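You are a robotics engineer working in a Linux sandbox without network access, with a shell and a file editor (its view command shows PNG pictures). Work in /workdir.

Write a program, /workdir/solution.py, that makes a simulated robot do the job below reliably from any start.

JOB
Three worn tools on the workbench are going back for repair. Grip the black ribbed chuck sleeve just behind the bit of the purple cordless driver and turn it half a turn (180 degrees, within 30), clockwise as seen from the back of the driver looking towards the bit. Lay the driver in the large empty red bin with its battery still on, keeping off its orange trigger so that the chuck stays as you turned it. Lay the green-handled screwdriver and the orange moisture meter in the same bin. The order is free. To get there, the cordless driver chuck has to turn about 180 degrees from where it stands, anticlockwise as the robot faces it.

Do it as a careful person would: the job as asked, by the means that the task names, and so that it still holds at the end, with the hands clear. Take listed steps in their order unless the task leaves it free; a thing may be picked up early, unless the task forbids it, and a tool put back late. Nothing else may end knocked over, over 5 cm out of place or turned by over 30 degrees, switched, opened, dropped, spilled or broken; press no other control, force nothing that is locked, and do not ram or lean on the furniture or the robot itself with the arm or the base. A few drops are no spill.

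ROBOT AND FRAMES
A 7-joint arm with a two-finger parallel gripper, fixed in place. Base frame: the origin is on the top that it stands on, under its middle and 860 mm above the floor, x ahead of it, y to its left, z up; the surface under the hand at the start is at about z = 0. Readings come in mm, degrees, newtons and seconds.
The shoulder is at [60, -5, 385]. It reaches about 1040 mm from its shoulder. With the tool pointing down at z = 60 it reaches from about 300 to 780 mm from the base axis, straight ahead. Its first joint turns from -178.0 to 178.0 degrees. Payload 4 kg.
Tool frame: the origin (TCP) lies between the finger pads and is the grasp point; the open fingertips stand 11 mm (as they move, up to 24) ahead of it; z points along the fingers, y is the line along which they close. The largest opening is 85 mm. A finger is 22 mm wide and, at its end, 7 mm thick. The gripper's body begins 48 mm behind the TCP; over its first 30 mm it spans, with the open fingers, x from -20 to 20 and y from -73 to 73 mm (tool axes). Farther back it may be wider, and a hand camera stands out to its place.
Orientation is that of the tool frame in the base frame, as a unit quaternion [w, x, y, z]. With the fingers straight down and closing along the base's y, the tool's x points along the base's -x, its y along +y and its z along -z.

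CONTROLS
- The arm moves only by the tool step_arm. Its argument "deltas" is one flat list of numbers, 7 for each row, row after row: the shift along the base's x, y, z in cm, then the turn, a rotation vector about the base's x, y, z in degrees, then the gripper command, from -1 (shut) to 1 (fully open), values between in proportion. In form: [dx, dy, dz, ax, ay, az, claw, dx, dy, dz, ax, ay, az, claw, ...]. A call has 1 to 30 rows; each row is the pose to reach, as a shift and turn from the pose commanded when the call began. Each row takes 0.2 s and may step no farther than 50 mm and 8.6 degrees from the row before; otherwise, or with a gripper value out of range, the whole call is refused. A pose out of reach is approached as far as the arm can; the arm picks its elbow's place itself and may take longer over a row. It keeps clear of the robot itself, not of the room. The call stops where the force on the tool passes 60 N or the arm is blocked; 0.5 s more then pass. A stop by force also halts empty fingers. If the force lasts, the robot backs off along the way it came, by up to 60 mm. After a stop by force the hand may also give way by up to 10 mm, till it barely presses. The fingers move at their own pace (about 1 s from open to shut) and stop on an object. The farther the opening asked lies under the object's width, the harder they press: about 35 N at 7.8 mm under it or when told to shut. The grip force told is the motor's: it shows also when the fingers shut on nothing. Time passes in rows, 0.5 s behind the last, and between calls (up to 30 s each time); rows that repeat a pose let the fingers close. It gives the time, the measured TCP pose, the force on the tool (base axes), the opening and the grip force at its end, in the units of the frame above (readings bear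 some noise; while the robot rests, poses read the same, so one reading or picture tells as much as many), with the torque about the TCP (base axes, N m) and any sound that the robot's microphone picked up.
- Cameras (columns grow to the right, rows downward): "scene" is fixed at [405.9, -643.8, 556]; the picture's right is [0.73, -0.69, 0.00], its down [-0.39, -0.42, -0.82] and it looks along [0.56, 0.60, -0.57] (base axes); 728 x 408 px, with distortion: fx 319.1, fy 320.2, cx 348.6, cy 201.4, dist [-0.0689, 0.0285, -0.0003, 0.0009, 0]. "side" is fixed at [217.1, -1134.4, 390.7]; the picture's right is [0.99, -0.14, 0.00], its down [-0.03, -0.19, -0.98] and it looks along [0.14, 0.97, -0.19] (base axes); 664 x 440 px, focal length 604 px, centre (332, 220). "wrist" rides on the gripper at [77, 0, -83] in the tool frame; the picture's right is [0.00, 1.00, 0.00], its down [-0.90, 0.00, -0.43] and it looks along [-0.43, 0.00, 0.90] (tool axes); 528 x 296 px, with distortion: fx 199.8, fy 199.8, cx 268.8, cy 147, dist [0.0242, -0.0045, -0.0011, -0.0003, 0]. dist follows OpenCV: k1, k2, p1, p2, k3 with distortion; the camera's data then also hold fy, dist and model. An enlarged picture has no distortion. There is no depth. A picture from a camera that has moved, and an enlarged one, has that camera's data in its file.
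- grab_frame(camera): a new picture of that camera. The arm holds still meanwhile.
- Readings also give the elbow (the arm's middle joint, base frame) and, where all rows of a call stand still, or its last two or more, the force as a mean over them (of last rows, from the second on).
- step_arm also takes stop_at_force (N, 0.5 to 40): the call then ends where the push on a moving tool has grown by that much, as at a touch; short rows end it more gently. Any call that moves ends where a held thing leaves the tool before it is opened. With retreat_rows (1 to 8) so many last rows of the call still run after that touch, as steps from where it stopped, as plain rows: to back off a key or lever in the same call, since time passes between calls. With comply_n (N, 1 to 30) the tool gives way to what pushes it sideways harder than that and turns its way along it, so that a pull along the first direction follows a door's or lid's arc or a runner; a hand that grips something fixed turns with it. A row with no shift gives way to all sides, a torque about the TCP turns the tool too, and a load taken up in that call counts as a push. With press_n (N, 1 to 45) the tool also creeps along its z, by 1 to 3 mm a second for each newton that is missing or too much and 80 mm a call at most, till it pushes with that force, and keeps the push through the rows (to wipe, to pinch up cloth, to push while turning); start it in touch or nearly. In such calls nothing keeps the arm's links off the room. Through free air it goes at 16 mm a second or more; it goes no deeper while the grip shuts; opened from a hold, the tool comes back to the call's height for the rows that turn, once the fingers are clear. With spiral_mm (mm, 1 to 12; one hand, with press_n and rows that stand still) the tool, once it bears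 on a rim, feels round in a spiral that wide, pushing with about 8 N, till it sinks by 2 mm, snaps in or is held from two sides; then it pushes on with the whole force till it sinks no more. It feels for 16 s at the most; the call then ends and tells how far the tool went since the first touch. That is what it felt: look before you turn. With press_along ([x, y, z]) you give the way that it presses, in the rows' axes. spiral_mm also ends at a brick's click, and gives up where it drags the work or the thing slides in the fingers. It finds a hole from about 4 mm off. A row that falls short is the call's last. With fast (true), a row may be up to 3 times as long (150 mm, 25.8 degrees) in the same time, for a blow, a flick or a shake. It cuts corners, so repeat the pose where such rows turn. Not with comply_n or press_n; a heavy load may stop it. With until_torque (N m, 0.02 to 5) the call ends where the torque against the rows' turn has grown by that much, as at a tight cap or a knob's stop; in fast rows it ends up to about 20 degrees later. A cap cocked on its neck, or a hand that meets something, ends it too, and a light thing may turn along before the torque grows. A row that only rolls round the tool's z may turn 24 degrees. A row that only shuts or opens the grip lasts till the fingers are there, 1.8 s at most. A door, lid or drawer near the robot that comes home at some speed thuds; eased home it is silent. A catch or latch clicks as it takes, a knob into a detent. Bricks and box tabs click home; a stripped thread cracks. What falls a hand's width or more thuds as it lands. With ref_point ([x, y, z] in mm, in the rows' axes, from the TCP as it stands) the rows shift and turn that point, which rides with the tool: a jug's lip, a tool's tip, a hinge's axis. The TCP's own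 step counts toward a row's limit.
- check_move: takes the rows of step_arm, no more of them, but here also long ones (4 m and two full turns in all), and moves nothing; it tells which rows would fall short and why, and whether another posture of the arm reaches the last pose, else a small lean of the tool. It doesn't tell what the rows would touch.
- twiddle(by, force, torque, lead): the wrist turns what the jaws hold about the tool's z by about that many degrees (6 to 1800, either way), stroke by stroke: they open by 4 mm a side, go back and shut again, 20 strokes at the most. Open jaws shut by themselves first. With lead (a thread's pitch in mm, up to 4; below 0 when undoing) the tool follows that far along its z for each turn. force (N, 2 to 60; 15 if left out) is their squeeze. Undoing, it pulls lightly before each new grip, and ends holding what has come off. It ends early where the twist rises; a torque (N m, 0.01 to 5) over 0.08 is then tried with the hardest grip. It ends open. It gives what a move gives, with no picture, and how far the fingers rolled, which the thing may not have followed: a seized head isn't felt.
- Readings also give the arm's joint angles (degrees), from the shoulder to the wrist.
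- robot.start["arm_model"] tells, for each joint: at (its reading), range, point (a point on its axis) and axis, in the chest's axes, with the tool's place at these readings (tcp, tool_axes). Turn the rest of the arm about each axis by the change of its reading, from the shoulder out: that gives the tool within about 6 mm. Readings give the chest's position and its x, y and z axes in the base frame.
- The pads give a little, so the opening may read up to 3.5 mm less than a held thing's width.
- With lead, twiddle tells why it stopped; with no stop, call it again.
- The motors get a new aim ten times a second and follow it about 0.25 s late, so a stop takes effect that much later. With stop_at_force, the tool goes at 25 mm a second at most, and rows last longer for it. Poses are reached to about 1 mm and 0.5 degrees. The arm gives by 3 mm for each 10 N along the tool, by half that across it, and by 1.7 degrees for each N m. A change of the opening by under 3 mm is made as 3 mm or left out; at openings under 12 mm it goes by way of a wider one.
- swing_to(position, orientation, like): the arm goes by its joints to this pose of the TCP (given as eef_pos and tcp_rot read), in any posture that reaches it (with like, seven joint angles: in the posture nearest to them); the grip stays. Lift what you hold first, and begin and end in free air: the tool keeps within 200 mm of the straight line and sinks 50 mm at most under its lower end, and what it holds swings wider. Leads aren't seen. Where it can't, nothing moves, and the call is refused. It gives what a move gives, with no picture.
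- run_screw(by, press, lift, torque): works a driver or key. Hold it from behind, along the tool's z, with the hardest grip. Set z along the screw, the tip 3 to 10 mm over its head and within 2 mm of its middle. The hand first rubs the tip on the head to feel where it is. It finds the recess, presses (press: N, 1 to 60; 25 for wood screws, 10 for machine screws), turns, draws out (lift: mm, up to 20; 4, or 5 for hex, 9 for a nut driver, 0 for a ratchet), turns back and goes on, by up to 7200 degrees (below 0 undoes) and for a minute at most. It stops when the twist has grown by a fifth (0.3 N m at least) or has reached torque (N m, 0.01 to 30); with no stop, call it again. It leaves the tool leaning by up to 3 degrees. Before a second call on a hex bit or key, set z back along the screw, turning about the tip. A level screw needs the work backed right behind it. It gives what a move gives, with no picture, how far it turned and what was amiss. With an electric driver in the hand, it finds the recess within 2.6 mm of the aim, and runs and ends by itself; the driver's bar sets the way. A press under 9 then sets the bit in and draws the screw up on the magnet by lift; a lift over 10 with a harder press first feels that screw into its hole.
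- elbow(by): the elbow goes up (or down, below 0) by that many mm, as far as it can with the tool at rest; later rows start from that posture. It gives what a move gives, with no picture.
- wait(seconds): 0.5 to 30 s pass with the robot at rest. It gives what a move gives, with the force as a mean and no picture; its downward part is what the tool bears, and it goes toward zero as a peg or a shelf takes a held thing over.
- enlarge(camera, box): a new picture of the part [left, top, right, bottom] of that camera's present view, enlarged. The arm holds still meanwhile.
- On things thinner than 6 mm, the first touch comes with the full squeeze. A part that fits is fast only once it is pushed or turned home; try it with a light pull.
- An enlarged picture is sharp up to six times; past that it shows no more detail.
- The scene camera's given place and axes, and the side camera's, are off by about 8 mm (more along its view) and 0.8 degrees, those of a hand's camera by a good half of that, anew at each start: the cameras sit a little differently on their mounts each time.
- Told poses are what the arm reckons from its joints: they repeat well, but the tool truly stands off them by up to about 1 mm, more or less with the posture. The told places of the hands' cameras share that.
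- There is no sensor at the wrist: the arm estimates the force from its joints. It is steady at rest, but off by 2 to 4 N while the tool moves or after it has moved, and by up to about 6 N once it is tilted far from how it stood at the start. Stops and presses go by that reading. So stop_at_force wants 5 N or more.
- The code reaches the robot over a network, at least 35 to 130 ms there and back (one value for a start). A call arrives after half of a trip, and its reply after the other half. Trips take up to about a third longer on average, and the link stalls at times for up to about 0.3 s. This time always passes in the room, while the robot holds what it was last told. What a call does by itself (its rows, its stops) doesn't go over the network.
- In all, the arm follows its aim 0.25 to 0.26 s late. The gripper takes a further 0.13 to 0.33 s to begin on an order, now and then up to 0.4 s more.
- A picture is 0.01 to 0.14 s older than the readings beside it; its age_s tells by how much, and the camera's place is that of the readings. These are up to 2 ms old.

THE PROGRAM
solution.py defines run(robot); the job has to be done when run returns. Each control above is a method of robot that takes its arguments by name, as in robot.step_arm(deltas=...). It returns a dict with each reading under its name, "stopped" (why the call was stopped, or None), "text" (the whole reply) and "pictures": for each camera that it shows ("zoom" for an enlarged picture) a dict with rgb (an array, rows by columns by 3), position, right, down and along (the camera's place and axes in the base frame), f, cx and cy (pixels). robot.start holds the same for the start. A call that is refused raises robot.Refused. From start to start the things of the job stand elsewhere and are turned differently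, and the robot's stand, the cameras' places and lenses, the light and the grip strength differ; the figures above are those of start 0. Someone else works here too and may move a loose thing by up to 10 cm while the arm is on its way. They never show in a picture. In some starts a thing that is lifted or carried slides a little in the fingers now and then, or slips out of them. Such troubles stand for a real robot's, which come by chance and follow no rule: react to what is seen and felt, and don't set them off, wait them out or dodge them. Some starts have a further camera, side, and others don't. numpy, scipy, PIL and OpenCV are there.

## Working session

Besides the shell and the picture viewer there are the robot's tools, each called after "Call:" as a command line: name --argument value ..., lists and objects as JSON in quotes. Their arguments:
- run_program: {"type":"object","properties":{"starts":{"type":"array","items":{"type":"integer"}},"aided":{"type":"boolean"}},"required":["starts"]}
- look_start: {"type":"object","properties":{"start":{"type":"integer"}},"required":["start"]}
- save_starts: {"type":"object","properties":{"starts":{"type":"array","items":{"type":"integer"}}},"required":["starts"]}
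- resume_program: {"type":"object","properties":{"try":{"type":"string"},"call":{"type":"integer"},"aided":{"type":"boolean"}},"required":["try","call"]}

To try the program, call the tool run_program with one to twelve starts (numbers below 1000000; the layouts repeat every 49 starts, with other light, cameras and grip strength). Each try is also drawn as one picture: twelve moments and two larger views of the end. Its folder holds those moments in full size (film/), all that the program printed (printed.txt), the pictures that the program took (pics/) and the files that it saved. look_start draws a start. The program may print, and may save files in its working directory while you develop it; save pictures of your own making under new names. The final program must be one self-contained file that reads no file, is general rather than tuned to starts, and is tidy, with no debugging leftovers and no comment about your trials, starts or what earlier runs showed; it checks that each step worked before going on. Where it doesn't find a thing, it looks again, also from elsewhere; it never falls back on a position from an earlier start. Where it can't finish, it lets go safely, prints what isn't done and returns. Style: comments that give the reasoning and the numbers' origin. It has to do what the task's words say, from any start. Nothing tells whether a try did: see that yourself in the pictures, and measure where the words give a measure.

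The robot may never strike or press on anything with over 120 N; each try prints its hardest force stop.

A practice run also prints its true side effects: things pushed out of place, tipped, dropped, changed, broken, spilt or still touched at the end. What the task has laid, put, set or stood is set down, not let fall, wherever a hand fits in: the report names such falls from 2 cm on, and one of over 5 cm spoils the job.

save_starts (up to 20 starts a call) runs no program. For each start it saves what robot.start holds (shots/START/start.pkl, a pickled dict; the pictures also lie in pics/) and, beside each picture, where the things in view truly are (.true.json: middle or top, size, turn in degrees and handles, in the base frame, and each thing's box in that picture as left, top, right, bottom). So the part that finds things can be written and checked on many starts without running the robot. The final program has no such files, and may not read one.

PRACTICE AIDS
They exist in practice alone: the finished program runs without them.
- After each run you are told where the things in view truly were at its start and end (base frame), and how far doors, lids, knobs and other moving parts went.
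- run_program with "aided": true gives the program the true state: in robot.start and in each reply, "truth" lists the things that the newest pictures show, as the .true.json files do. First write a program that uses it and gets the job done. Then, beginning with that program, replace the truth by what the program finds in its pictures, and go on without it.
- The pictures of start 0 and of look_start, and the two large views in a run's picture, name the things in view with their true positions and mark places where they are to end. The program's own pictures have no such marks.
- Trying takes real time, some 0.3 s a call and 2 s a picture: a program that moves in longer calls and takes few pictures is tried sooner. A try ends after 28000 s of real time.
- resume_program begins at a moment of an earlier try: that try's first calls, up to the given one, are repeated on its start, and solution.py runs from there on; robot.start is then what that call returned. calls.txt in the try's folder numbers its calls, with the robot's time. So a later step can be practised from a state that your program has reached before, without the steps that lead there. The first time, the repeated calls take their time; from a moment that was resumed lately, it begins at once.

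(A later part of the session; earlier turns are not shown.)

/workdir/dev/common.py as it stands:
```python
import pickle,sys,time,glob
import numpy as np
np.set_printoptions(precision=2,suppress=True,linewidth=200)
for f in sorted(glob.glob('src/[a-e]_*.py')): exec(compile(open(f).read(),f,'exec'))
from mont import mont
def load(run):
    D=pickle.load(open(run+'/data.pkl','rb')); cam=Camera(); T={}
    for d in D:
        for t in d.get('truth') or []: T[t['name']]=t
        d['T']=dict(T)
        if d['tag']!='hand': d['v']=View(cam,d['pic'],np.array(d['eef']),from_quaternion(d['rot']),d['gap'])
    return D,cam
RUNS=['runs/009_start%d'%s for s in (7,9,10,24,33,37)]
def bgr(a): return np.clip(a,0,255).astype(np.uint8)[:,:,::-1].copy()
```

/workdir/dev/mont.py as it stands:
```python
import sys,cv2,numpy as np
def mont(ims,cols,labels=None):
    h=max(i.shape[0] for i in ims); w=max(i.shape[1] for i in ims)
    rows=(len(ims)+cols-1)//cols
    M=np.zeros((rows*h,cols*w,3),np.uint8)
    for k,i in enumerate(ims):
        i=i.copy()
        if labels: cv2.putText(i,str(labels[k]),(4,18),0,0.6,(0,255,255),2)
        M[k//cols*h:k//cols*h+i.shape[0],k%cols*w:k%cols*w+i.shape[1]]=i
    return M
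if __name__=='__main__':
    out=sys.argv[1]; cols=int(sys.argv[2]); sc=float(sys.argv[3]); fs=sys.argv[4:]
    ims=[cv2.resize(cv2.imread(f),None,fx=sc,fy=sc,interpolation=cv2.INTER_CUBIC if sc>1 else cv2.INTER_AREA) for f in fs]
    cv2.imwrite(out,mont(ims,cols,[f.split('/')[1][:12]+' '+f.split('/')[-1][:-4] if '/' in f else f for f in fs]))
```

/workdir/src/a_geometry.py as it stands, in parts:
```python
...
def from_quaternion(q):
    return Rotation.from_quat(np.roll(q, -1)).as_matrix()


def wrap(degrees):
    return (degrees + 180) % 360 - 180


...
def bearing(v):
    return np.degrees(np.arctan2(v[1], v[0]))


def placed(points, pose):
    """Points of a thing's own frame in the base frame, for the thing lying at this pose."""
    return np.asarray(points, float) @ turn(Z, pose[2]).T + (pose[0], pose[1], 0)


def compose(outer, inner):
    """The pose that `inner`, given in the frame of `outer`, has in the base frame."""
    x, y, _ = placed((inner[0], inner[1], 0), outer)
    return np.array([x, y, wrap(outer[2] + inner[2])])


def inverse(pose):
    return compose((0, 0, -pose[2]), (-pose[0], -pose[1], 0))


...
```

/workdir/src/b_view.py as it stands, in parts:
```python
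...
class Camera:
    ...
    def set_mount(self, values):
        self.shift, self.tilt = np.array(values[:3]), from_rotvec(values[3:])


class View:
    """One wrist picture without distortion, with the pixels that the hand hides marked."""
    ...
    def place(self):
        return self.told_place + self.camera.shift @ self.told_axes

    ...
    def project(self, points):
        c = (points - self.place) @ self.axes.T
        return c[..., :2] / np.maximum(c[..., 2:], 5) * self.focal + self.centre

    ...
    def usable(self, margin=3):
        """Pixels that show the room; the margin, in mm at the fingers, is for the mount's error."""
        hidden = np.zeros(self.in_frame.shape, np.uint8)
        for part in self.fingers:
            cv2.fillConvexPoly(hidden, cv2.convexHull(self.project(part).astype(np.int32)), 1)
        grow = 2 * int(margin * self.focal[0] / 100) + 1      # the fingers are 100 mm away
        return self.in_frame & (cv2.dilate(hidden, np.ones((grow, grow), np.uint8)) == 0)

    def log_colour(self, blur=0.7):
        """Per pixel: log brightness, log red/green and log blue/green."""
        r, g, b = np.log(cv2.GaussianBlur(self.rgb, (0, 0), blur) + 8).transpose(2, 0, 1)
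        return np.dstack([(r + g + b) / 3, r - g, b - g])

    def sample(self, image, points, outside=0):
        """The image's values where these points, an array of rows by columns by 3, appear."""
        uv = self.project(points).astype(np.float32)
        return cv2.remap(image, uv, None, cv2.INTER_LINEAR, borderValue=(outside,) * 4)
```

View /workdir/dev/m1.png

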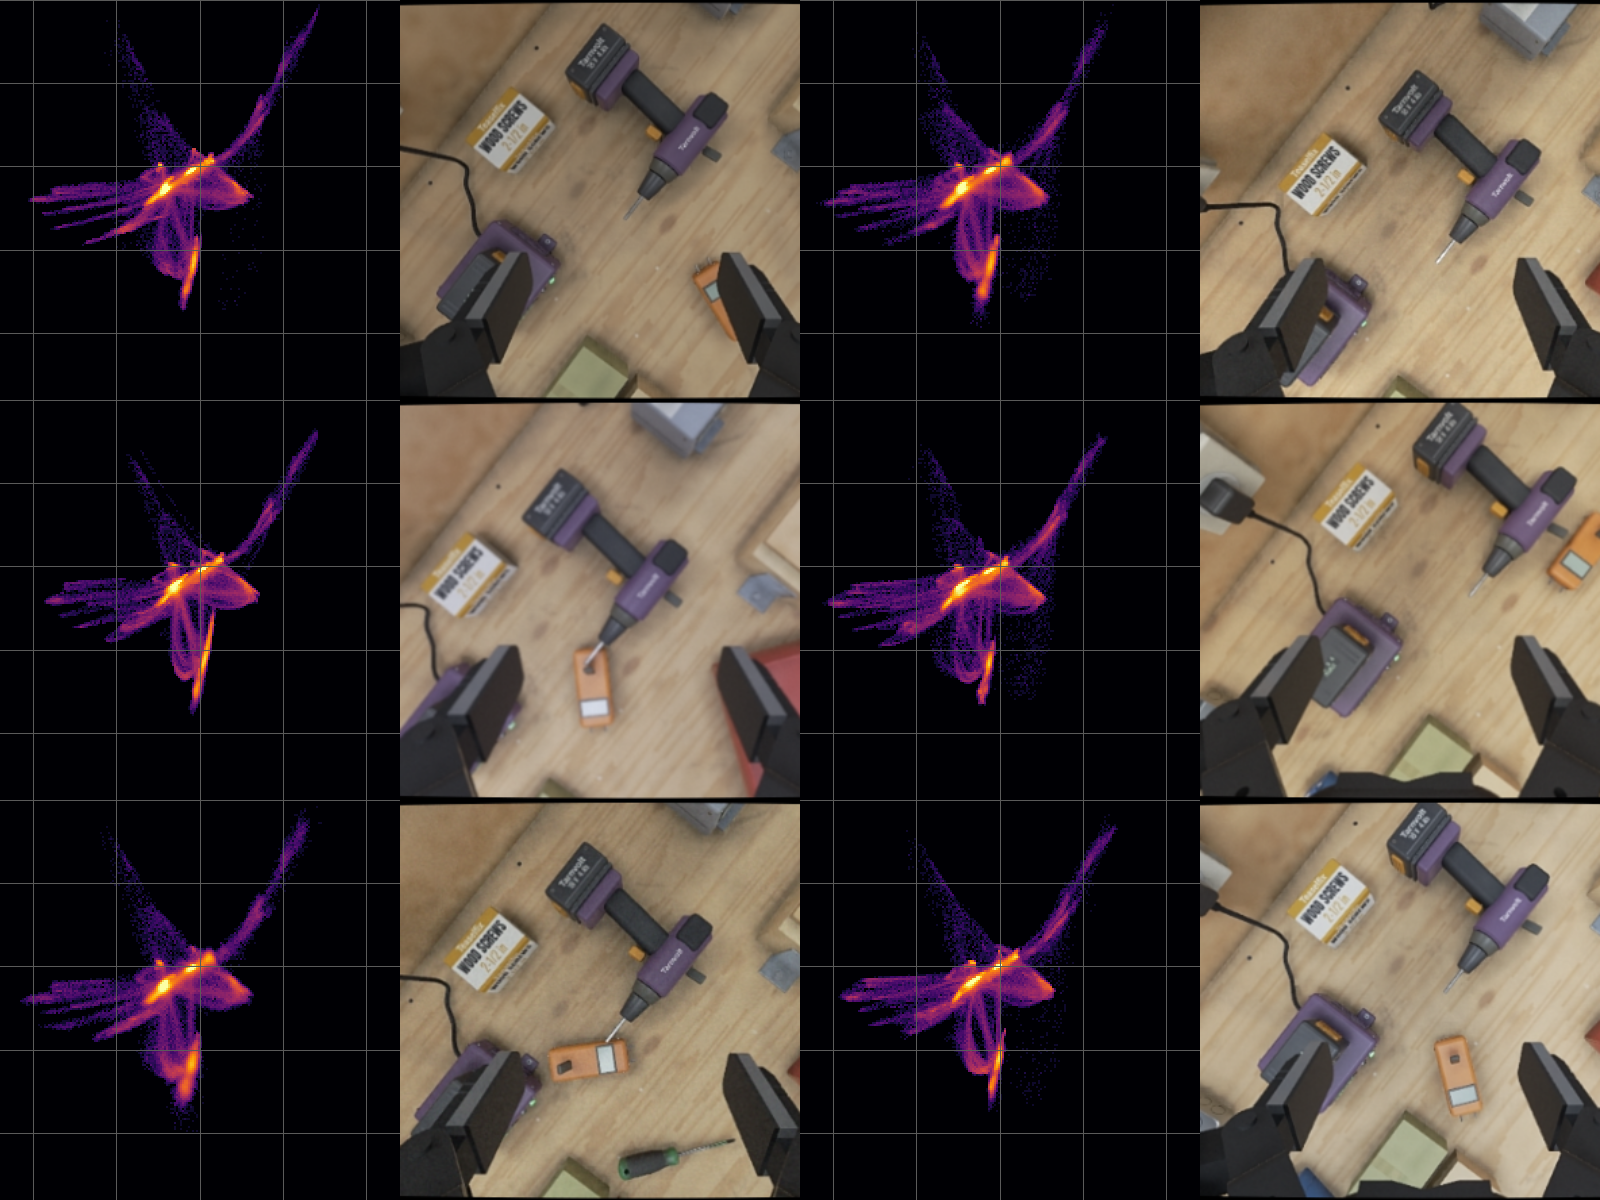

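```bash
cd /workdir && cat > dev/p3.py <<'E'
exec(open('dev/common.py').read())
def learn_wood(cam,V):
    L=np.vstack([v.log_colour()[v.usable()][::7] for v in V])
    L=L[(L[:,1]-L[:,2]>0.15)&(L[:,1]<0.35)&(L[:,2]<-0.05)]
    c=np.median(L,0)
    for _ in range(5): c=np.median(L[np.hypot(*(L[:,1:]-c[1:]).T)<0.08],0)
    cam.wood=c
def calib(cam,V,verbose=False):
    lo=np.min([v.place[:2] for v in V],0)-450; hi=np.max([v.place[:2] for v in V],0)+450
    gx,gy=np.meshgrid(np.arange(lo[0],hi[0],5),np.arange(lo[1],hi[1],5)); G=np.dstack([gx,gy,0*gx])
    W=[];Ls=[]
    for v in V:
        L=v.log_colour(1.0)-cam.wood
        wood=(np.hypot(L[...,1],L[...,2])<0.13)&(abs(L[...,0])<0.6)&v.usable()
        wood=cv2.erode(wood.astype(np.uint8),np.ones((7,7),np.uint8)).astype(np.float32)
        W.append(wood); Ls.append(L[...,0].astype(np.float32))
    x=np.zeros(6)
    for blur in (2.5,1.0):
        cam.set_mount(x)
        B=[]
        for L,w in zip(Ls,W):
            g=lambda s: cv2.GaussianBlur(L*w,(0,0),s)/(cv2.GaussianBlur(w,(0,0),s)+1e-6)
            B.append(g(blur)-g(blur*3))
        M=np.array([v.sample(cv2.erode(w,np.ones((5,5),np.uint8)),G)>0.99 for v,w in zip(V,W)])
        keep=M.sum(0)>=2; P=G[keep]; M=M[:,keep]
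        def res(x):
            cam.set_mount(x)
            S=np.array([ndimage.map_coordinates(b,v.project(P).T[::-1],order=1) for v,b in zip(V,B)])
            mean=(S*M).sum(0)/M.sum(0)
            return np.r_[(S-mean)[M]]
        r0=res(x); s=1.5*np.median(abs(r0))
        f=lambda x: np.r_[res(x)/s, x/[3,3,3,.3,.3,.3]*1]
        def jac(x):
            h=np.array([.5,.5,.5,.05,.05,.05])
            return np.array([(f(x+e)-f(x-e))/(2*e.sum()) for e in np.diag(h)]).T
        o=least_squares(f,x,jac,loss='cauchy',f_scale=2,max_nfev=12,x_scale=[3,3,3,.3,.3,.3]); x=o.x
        if verbose: print('  ',blur,len(r0),np.median(abs(r0)).round(4),np.median(abs(res(x))).round(4),x,o.nfev)
    cam.set_mount(x); return x
if __name__=='__main__':
  for run in RUNS:
    D,cam=load(run); V=[d['v'] for d in D if d['tag']=='survey']
    learn_wood(cam,V); print(run,cam.wood); t=time.time(); calib(cam,V,True); print(time.time()-t)
    V2=[d['v'] for d in D if d['tag'] in('survey','first','bad parts bin','cordless driver','moisture meter','cross screwdriver')]
    calib(cam,V2,True)
E
python3 dev/p3.py
```

```text
runs/009_start7 [ 4.97  0.14 -0.21]
   2.5 50297 0.0037 0.0031 [-0.86 -4.44 -4.77  0.16 -0.28  0.2 ] 12
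   1.0 51245 0.0018 0.0016 [ 0.16 -1.99 -5.09 -0.04 -0.36  0.15] 12
3.2075939178466797
   2.5 83637 0.0048 0.0041 [-0.84 -3.52 -3.89  0.14 -0.3   0.21] 12
   1.0 84788 0.0023 0.0022 [-0.6  -2.42 -4.97 -0.   -0.36  0.16] 12
runs/009_start9 [ 5.06  0.13 -0.23]
   2.5 49408 0.0057 0.0035 [ 0.43 -4.25 -4.48 -0.18 -0.82  0.01] 12
   1.0 50521 0.0024 0.0023 [ 0.81 -4.24 -4.65 -0.13 -0.85  0.08] 12
3.0464041233062744
   2.5 89303 0.0059 0.0044 [-2.23 -5.35 -4.05 -0.03 -0.86  0.12] 12
   1.0 89893 0.0028 0.0027 [-1.31 -5.1  -4.53 -0.07 -0.88  0.11] 12
runs/009_start10 [ 5.07  0.11 -0.15]
   2.5 48284 0.0048 0.004 [-2.29 -2.23  1.2   0.57 -0.41  0.57] 12
   1.0 48108 0.0021 0.0018 [-0.53 -0.03  1.01  0.44 -0.43  0.46] 12
3.137139081954956
   2.5 84563 0.0054 0.0047 [-2.46 -3.52  0.76  0.65 -0.41  0.59] 12
   1.0 84055 0.0024 0.0022 [-2.56 -1.27  0.79  0.52 -0.48  0.51] 12
runs/009_start24 [ 5.14  0.12 -0.23]
   2.5 55209 0.0049 0.0029 [ 5.09  2.85 -2.92  0.32  0.12  0.1 ] 12
   1.0 55976 0.0018 0.0016 [ 5.27  3.72 -3.68  0.28  0.05  0.1 ] 12
3.1498918533325195
   2.5 83159 0.0055 0.0038 [ 3.7   2.49 -3.57  0.27  0.06  0.15] 12
   1.0 84769 0.0023 0.0021 [ 4.8   3.86 -3.34  0.25  0.03  0.14] 12
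runs/009_start33 [ 4.99  0.12 -0.22]
   2.5 50160 0.0045 0.0037 [ 0.45 -2.46  2.86  0.36 -0.04  0.5 ] 12
   1.0 49824 0.0028 0.0027 [ 1.31 -1.67  3.3   0.37 -0.06  0.52] 12
3.230131149291992
   2.5 91802 0.0054 0.0045 [-0.48 -3.18  4.14  0.47 -0.04  0.56] 12
   1.0 90220 0.0033 0.0032 [-0.49 -2.28  3.86  0.42 -0.06  0.55] 12
runs/009_start37 [ 5.16  0.09 -0.16]
   2.5 50044 0.0039 0.003 [-1.63 -0.16 -3.95  0.15 -0.34  0.23] 12
   1.0 50771 0.0018 0.0016 [-1.02  2.8  -3.85 -0.1  -0.37  0.17] 12
3.099154472351074
   2.5 82150 0.0047 0.0038 [-1.67  1.42 -3.71 -0.02 -0.34  0.24] 12
   1.0 83447 0.0021 0.002 [-1.73  2.52 -3.94 -0.11 -0.39  0.2 ] 12
```

```bash
cd /workdir && cat > dev/p4.py <<'E'
exec(open('dev/p3.py').read().split("if __name__")[0])
for run in RUNS:
    D,cam=load(run); V=[d['v'] for d in D if d['tag']=='survey']
    st=pickle.load(open('shots/%s/start.pkl'%run.split('start')[1],'rb'))
    v0=View(cam,st['pictures']['wrist'],np.array(st['eef_pos']),from_quaternion(st['tcp_rot']),st['finger_gap'])
    learn_wood(cam,V); print(run)
    print('survey     ',calib(cam,V))
    print('+start     ',calib(cam,V+[v0]))
    H=[d['v'] for d in D if d['tag'].startswith('hover')]
    print('+start+hov ',calib(cam,V+[v0]+H[::3]),len(H))
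    print('+hov       ',calib(cam,V+H[1::3]),len(H))
E
python3 dev/p4.py
```

```text
runs/009_start7
survey      [ 0.16 -1.99 -5.09 -0.04 -0.36  0.15]
+start      [ 1.17 -1.6  -4.57 -0.04 -0.31  0.14]
+start+hov  [ 1.09 -2.12 -4.55  0.02 -0.32  0.14] 10
+hov        [ 0.16 -2.57 -4.67  0.07 -0.38  0.16] 10
runs/009_start9
survey      [ 0.81 -4.24 -4.65 -0.13 -0.85  0.08]
+start      [ 1.77 -3.85 -3.94 -0.08 -0.84  0.06]
+start+hov  [ 1.44 -3.52 -3.72 -0.11 -0.85  0.07] 5
+hov        [ 1.21 -3.33 -4.14 -0.17 -0.85  0.07] 5
runs/009_start10
survey      [-0.53 -0.03  1.01  0.44 -0.43  0.46]
+start      [ 3.37  2.03  1.7   0.36 -0.37  0.31]
+start+hov  [ 3.17  1.2   1.59  0.44 -0.39  0.3 ] 10
+hov        [-1.15  0.6   1.97  0.49 -0.5   0.48] 10
runs/009_start24
survey      [ 5.27  3.72 -3.68  0.28  0.05  0.1 ]
+start      [ 5.63  4.51 -2.18  0.36  0.05  0.14]
+start+hov  [ 5.68  4.61 -2.34  0.34  0.04  0.14] 0
+hov        [ 5.23  3.78 -3.63  0.28  0.04  0.1 ] 0
runs/009_start33
survey      [ 1.31 -1.67  3.3   0.37 -0.06  0.52]
+start      [ 2.36 -0.94  4.03  0.36 -0.03  0.5 ]
+start+hov  [ 2.13 -0.89  4.28  0.38 -0.04  0.51] 14
+hov        [-0.03 -0.5   4.25  0.3  -0.07  0.57] 14
runs/009_start37
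survey      [-1.02  2.8  -3.85 -0.1  -0.37  0.17]
+start      [ 0.79  2.77 -4.07 -0.09 -0.35  0.12]
+start+hov  [ 0.71  2.53 -4.3  -0.07 -0.36  0.12] 15
+hov        [-1.7   1.49 -4.19  0.01 -0.41  0.2 ] 15
```

```bash
cd /workdir && cat > dev/p5.py <<'E'
exec(open('dev/p3.py').read().split("if __name__")[0])
C={}
for run in RUNS:
    D,cam=load(run); V=[d['v'] for d in D if d['tag']=='survey']
    st=pickle.load(open('shots/%s/start.pkl'%run.split('start')[1],'rb'))
    v0=View(cam,st['pictures']['wrist'],np.array(st['eef_pos']),from_quaternion(st['tcp_rot']),st['finger_gap'])
    learn_wood(cam,V); C[run]=(cam.wood,calib(cam,V+[v0]))
pickle.dump(C,open('dev/calib.pkl','wb'))
E
python3 dev/p5.py; cat >> dev/common.py <<'E'
def loadc(run):
    D,cam=load(run); w,m=pickle.load(open('dev/calib.pkl','rb'))[run]; cam.wood=w; cam.set_mount(m); return D,cam
def tpose(T,n):
    if n=='driver':
        c=T['cordless driver chuck']; a=bearing(c['axis']); return compose((c['pivot'][0],c['pivot'][1],a),(-99,-85,0))
    if n=='meter':
        t=T['moisture meter']; return np.array([*t['centre'][:2],wrap(t['yaw']+90)])
    if n=='screwdriver':
        t=T['cross screwdriver']; return np.array([*t['handles'][0][:2],t['yaw']])
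    t=T['bad parts bin']; return np.array([*t['top'][:2],t['yaw']])
def ortho(v,pose,z,xr,yr,s=3,step=20):
    gx,gy=np.meshgrid(np.arange(xr[0],xr[1],1/s),np.arange(yr[1],yr[0],-1/s))
    im=bgr(v.sample(v.rgb,placed(np.dstack([gx,gy,gx*0+z]),pose))*1.15)
    for x in range(xr[0],xr[1],step):
        for y in range(yr[1],yr[0],-step):
            cv2.circle(im,(int((x-xr[0])*s),int((yr[1]-y)*s)),2 if x%100==0 and y%100==0 else 1,(0,0,255) if x==0 or y==0 else (0,255,255),-1)
    cv2.putText(im,'z%d cam %s'%(z,placed(v.place,inverse(pose)).round()),(4,14),0,.5,(255,0,0),1)
    return im
E
cat > dev/p6.py <<'E'
exec(open('dev/common.py').read())
D,cam=loadc('runs/009_start37'); ims=[]
for d in D:
    if d['tag']=='cordless driver zoom':
        for z in (34,64): ims.append(ortho(d['v'],tpose(d['T'],'driver'),z,(-60,180),(-140,160)))
cv2.imwrite('dev/m1.png',mont(ims,2))
ims=[]
D,cam=loadc('runs/009_start33')
for n,tag,z in (('meter','moisture meter zoom',28),('screwdriver','cross screwdriver zoom',15)):
    d=[d for d in D if d['tag']==tag][0]; ims.append(ortho(d['v'],tpose(d['T'],n),z,(-100,180),(-60,60)))
    d=[d for d in D if d['tag']=='hover '+tag[:-5]][-2]; ims.append(ortho(d['v'],tpose(d['T'],n),z,(-100,180),(-60,60)))
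d=[d for d in D if d['tag']=='bad parts bin'][0]
cv2.imwrite('dev/m2.png',np.vstack([mont(ims,2),mont([ortho(d['v'],tpose(d['T'],'bin'),z,(-200,220),(-200,200),2) for z in (4,70)],2)]))
E
python3 dev/p6.py
```

```text
(no output)
```

View /workdir/dev/m1.png

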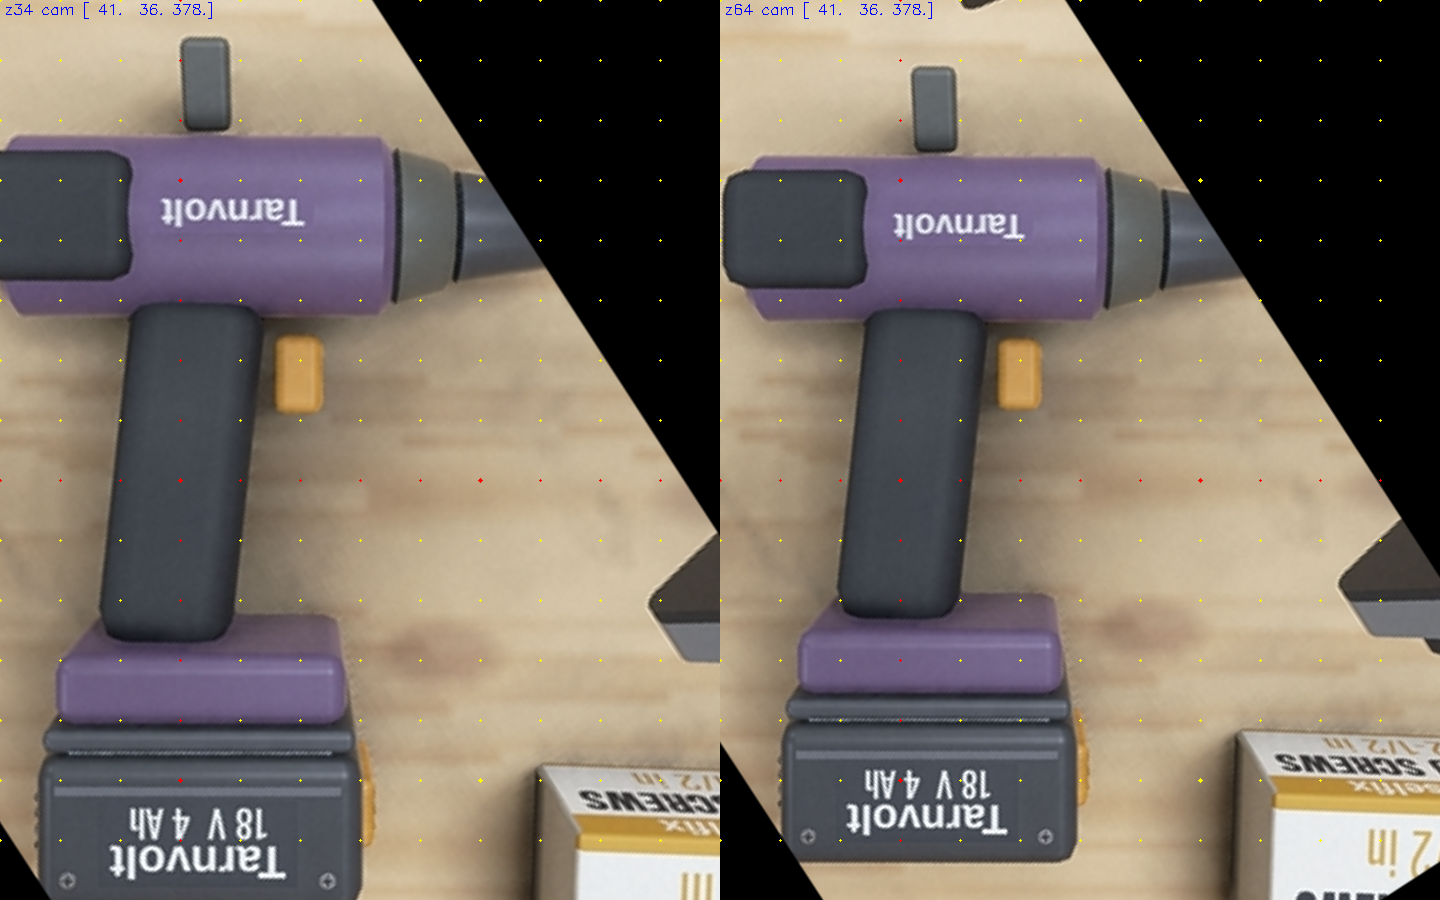

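View /workdir/dev/m2.png

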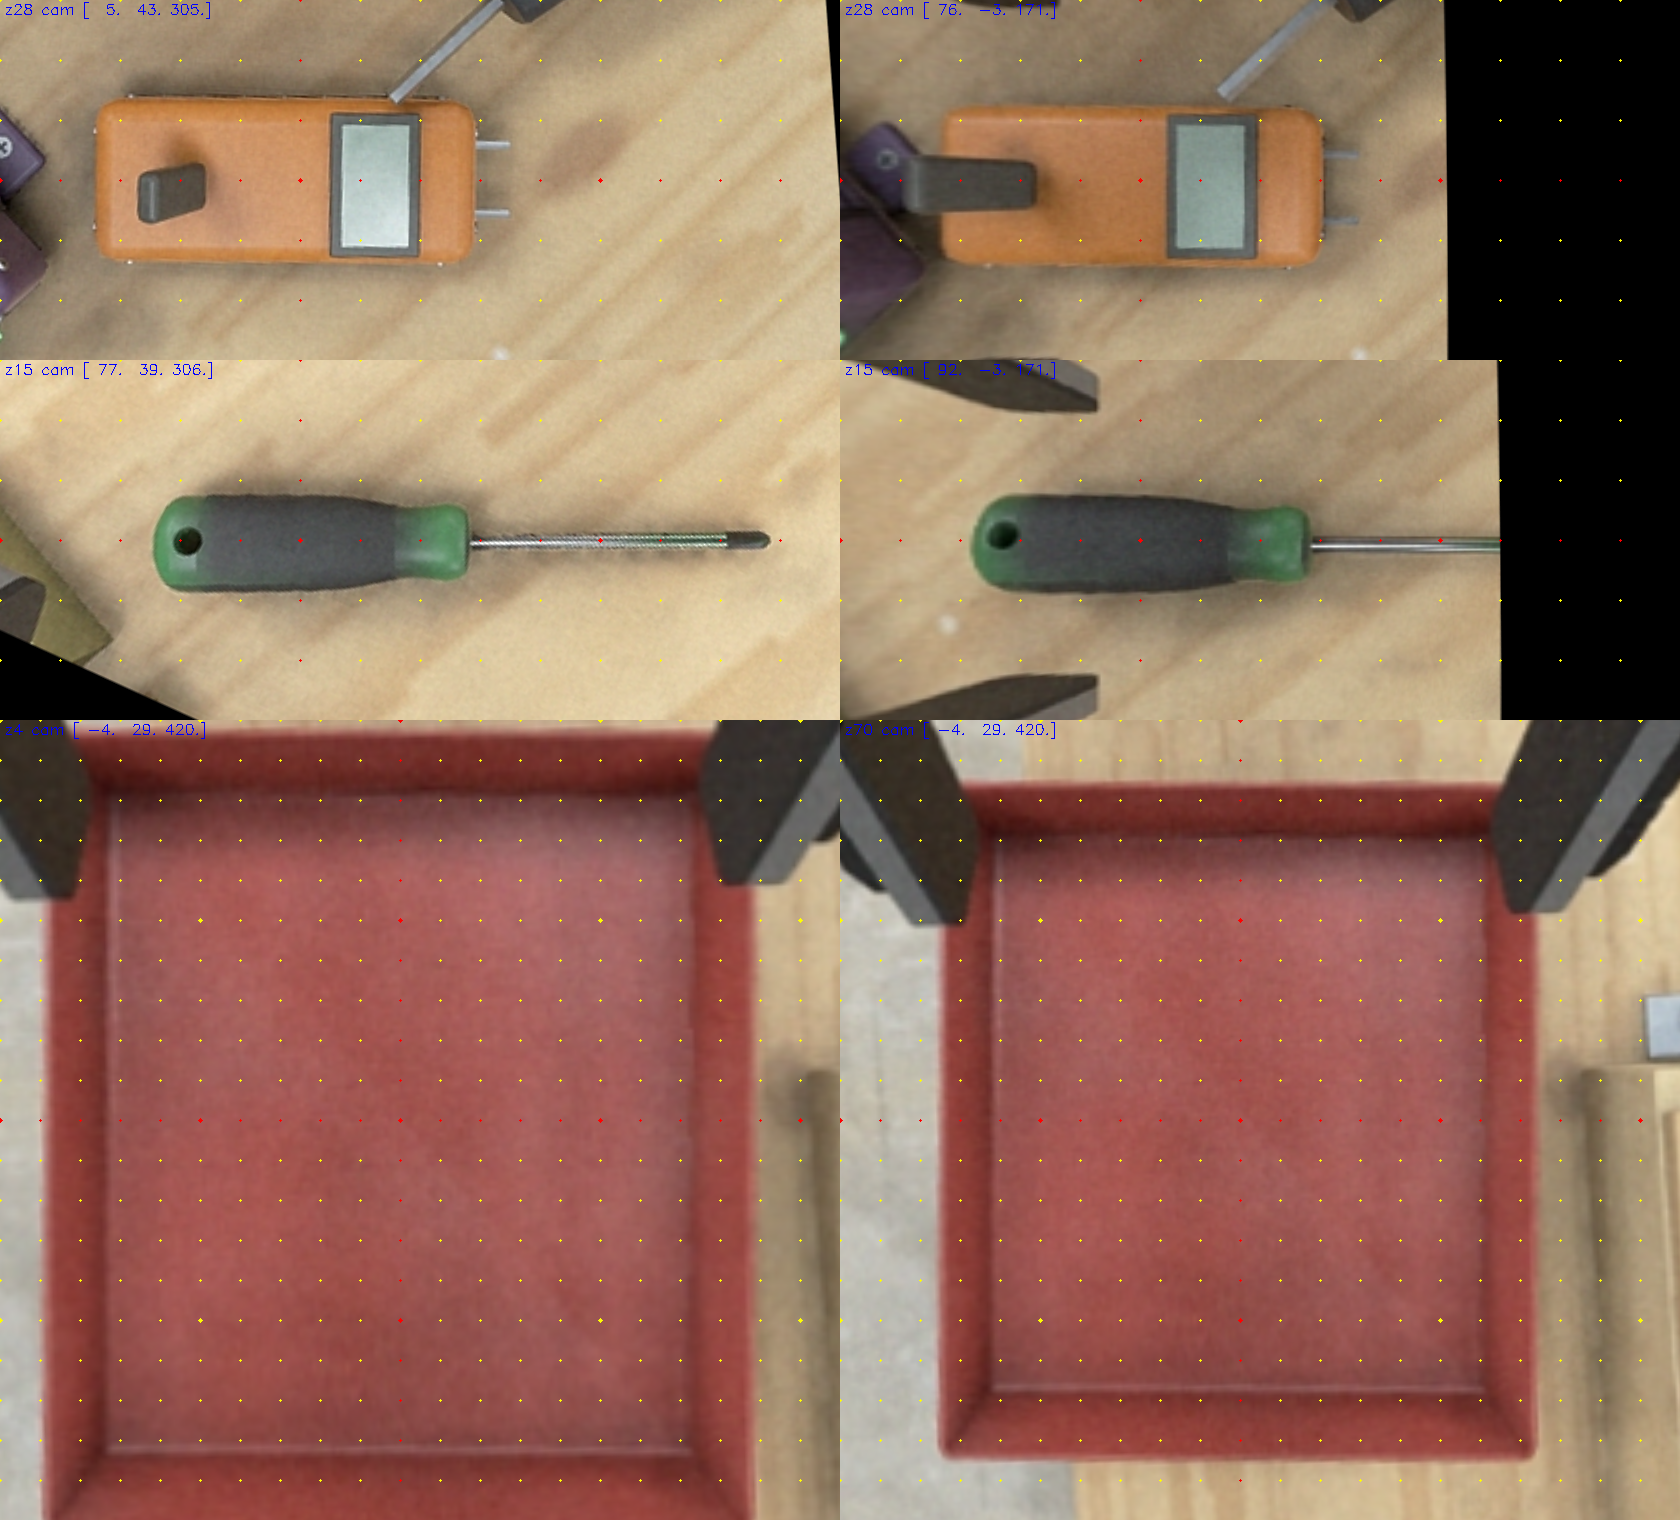

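```bash
cd /workdir && cat > src/c_models.py <<'E'


# ------------------------------------------------------------------------------------------
# The things of the job, as convex coloured parts measured in close pictures.  Parts are listed
# from the lowest to the highest, the order in which they cover one another seen from above.
# ------------------------------------------------------------------------------------------

# The driver lies on its side.  Origin: its balance point in the handle; x towards the bit;
# y from the battery towards the motor.
CHUCK_AXIS = (85, 34)
DRIVER = [
    ("other", rod((130, *CHUCK_AXIS, 4), (165, *CHUCK_AXIS, 4))),                  # bit
    ("orange", box((32, 47), (23, 48), (26, 42))),                                 # trigger
    ("orange", box((58, 63), (-112, -88), (18, 50))),                              # battery latch
    ("dark", box((1, 16), (116, 147), (32, 44))),                                  # direction lever
    ("dark", rod((92, *CHUCK_AXIS, 19), (131, *CHUCK_AXIS, 11))),                  # chuck sleeve
    ("dark", rod((70, *CHUCK_AXIS, 26), (91, *CHUCK_AXIS, 20))),                   # clutch ring
    ("purple", rod((-55, *CHUCK_AXIS, 30), (69, *CHUCK_AXIS, 30))),                # motor
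    ("purple", box((-33, 53), (-70, -46), (3, 65))),                               # foot
    ("dark", np.vstack([box((-15, 27), (56,), (19, 49)), box((-25, 17), (-48,), (19, 49))])),   # handle
    ("dark", box((-58, -12), (65, 103), (50, 64))),                                # rear cap
    ("dark", box((-38, 58), (-126, -71), (1, 67))),                                # battery
]

# Origin: the middle; x towards the pins.
METER = [
    ("other", box((57, 72), (-13, 13), (12, 16))),                                 # pins
    ("orange", box((-67, 58), (-27, 27), (2, 27))),                                # case
    ("grey", box((10, 39), (-23, 23), (28, 29))),                                  # display
    ("dark", np.vstack([box((-42, -33), (-8, 8), (28,)), box((-51, -42), (-8, 8), (57,))])),    # switch
]

# Origin: the middle of the handle; x towards the tip.
SCREWDRIVER = [
    ("other", rod((56, 0, 15, 3), (156, 0, 15, 3))),                               # shaft
    ("green", rod((-49, 0, 15, 7), (-43, 0, 15, 13), (-32, 0, 15, 16))),
    ("green", rod((32, 0, 15, 12), (55, 0, 15, 12))),
    ("dark", rod((-31, 0, 15, 16), (12, 0, 15, 16), (31, 0, 15, 12))),
]

# Origin: the middle of the floor; y along the longer side.
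BIN_HALF, BIN_WALL, BIN_RIM, BIN_FLOOR = np.array([150.0, 170.0]), 4, 70, 4
BIN = [("red", box((-BIN_HALF[0], BIN_HALF[0]), (-BIN_HALF[1], BIN_HALF[1]), (0, BIN_RIM)))]

MODELS = {"driver": DRIVER, "meter": METER, "screwdriver": SCREWDRIVER, "bin": BIN}
E
cat > dev/p7.py <<'E'
exec(open('dev/common.py').read())
CL=['other','orange','purple','dark','green','red','grey']
COL=dict(wood=(90,140,170),other=(255,255,255),orange=(0,140,255),purple=(255,0,160),dark=(120,120,120),green=(0,255,0),red=(0,0,255),grey=(255,255,0))
S={c:[] for c in COL}; ims=[]
for run in RUNS:
    D,cam=loadc(run); out=[]
    for d in D:
        if 'v' not in d or d['tag'].startswith(('carry','shut','fingers')): continue
        v=d['v']; lab=np.zeros(v.rgb.shape[:2],np.uint8); L=v.log_colour()-cam.wood; us=v.usable()
        seen={t['name'] for t in d['truth']}
        for n,tn in dict(bin='bad parts bin',meter='moisture meter',screwdriver='cross screwdriver',driver='cordless driver').items():
            if tn not in seen or (n=='driver' and 'cordless driver chuck' not in d['T']): continue
            for c,part in MODELS[n]:
                cv2.fillConvexPoly(lab,cv2.convexHull((v.project(placed(part,tpose(d['T'],n)))*8).astype(np.int32)),CL.index(c)+1,shift=3)
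        w=(np.hypot(L[...,1],L[...,2])<0.12)&us&(lab==0); out.append(np.median(L[w][:,0]) if w.sum()>500 else 9)
        S['wood'].append(L[us&(lab==0)][::150])
        for k,c in enumerate(CL):
            m=cv2.erode((lab==k+1).astype(np.uint8),np.ones((5,5),np.uint8))&us
            x=L[m>0]
            if len(x): S[c].append(x[np.random.permutation(len(x))[:60]])
        if run[-2:]=='37' and d['tag'] in('cordless driver','cordless driver zoom','moisture meter zoom','cross screwdriver zoom'):
            im=bgr(v.rgb); im[cv2.morphologyEx(lab,cv2.MORPH_GRADIENT,np.ones((2,2)))>0]=(0,255,255); ims.append(im)
    print(run,np.round(out,2))
S={c:np.vstack(x) for c,x in S.items()}; pickle.dump(S,open('dev/cls.pkl','wb'))
P=[np.zeros((590,528,3),np.uint8) for _ in range(2)]
for im in P:
    for t in np.arange(-1.5,1.5,.2):
        t=round(t-.1,1); cv2.line(im,(0,int(295+t*300)),(528,int(295+t*300)),(50,50,50) if t else (110,110,110)); cv2.line(im,(int(264+t*300),0),(int(264+t*300),590),(50,50,50) if t else (110,110,110))
for c,x in S.items():
    if c=='other': continue
    print(c,np.percentile(x,[5,50,95],axis=0).T.round(2).tolist())
    for l,a,b in x[np.random.permutation(len(x))[:(12000 if c=='wood' else 2500)]]:
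        cv2.circle(P[0],(int(264+b*300),int(295+a*300)),0,COL[c]); cv2.circle(P[1],(int(264+b*300),int(295+(l+.6)*300)),0,COL[c])
cv2.imwrite('dev/m1.png',np.hstack([mont(ims,2)[:590]]+P))
E
python3 dev/p7.py
```

```text
runs/009_start7 [ 0.01 -0.06  0.02 -0.17  0.1   0.04  0.    0.02  0.08 -0.16  0.03 -0.04  0.07 -0.02  0.02 -0.1   0.   -0.07  0.03  0.13  0.02  0.01  0.    0.03 -0.02 -0.04]
runs/009_start9 [ 0.02  0.05 -0.06 -0.12  0.06  0.    0.01  0.08  0.16 -0.11 -0.07  0.07  0.07  0.06  0.05  0.1   0.06  0.07  0.09  0.05  0.13]
runs/009_start10 [-0.01  0.05 -0.06 -0.05  0.02  0.03  0.02  0.12  0.07 -0.07 -0.12  0.05  0.01  0.05  0.01  0.01  0.02  0.    0.07  0.08  0.04 -0.04 -0.03 -0.18 -0.14  0.05]
runs/009_start24 [-0.05  0.04 -0.08 -0.12  0.15 -0.03  0.04  0.01 -0.17 -0.15 -0.2  -0.08 -0.11  0.02 -0.03  0.02]
runs/009_start33 [ 0.05  0.01 -0.02 -0.07  0.03 -0.02  0.05  0.09 -0.08 -0.12 -0.03 -0.08 -0.03 -0.11 -0.12 -0.13 -0.17 -0.16  0.05  0.16 -0.04  0.01 -0.01 -0.05 -0.01 -0.01 -0.01  0.01 -0.07  0.04]
runs/009_start37 [-0.05 -0.02  0.01 -0.06  0.04 -0.01 -0.   -0.07  0.   -0.12 -0.1   0.08  0.01 -0.    0.02 -0.07 -0.04  0.05 -0.05  0.05 -0.    0.01 -0.02  0.06  0.01 -0.06 -0.07  0.04  0.02  0.05 -0.12]
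wood [[-0.55, 0.0, 0.18], [-0.12, -0.01, 0.05], [-0.05, 0.01, 0.19]]
orange [[-0.63, -0.2, 0.03], [0.1, 0.22, 0.31], [-0.41, -0.23, -0.06]]
purple [[-0.96, -0.47, -0.15], [-0.12, 0.04, 0.13], [0.1, 0.42, 0.47]]
dark [[-1.08, -0.76, -0.36], [-0.19, -0.12, 0.05], [0.01, 0.21, 0.39]]
green [[-0.8, -0.51, -0.26], [-0.51, -0.4, -0.13], [-0.17, -0.06, 0.07]]
red [[-0.89, -0.5, -0.16], [0.2, 0.46, 0.61], [-0.04, 0.14, 0.2]]
grey [[-0.43, 0.08, 0.34], [-0.24, -0.19, -0.11], [0.15, 0.18, 0.21]]
```

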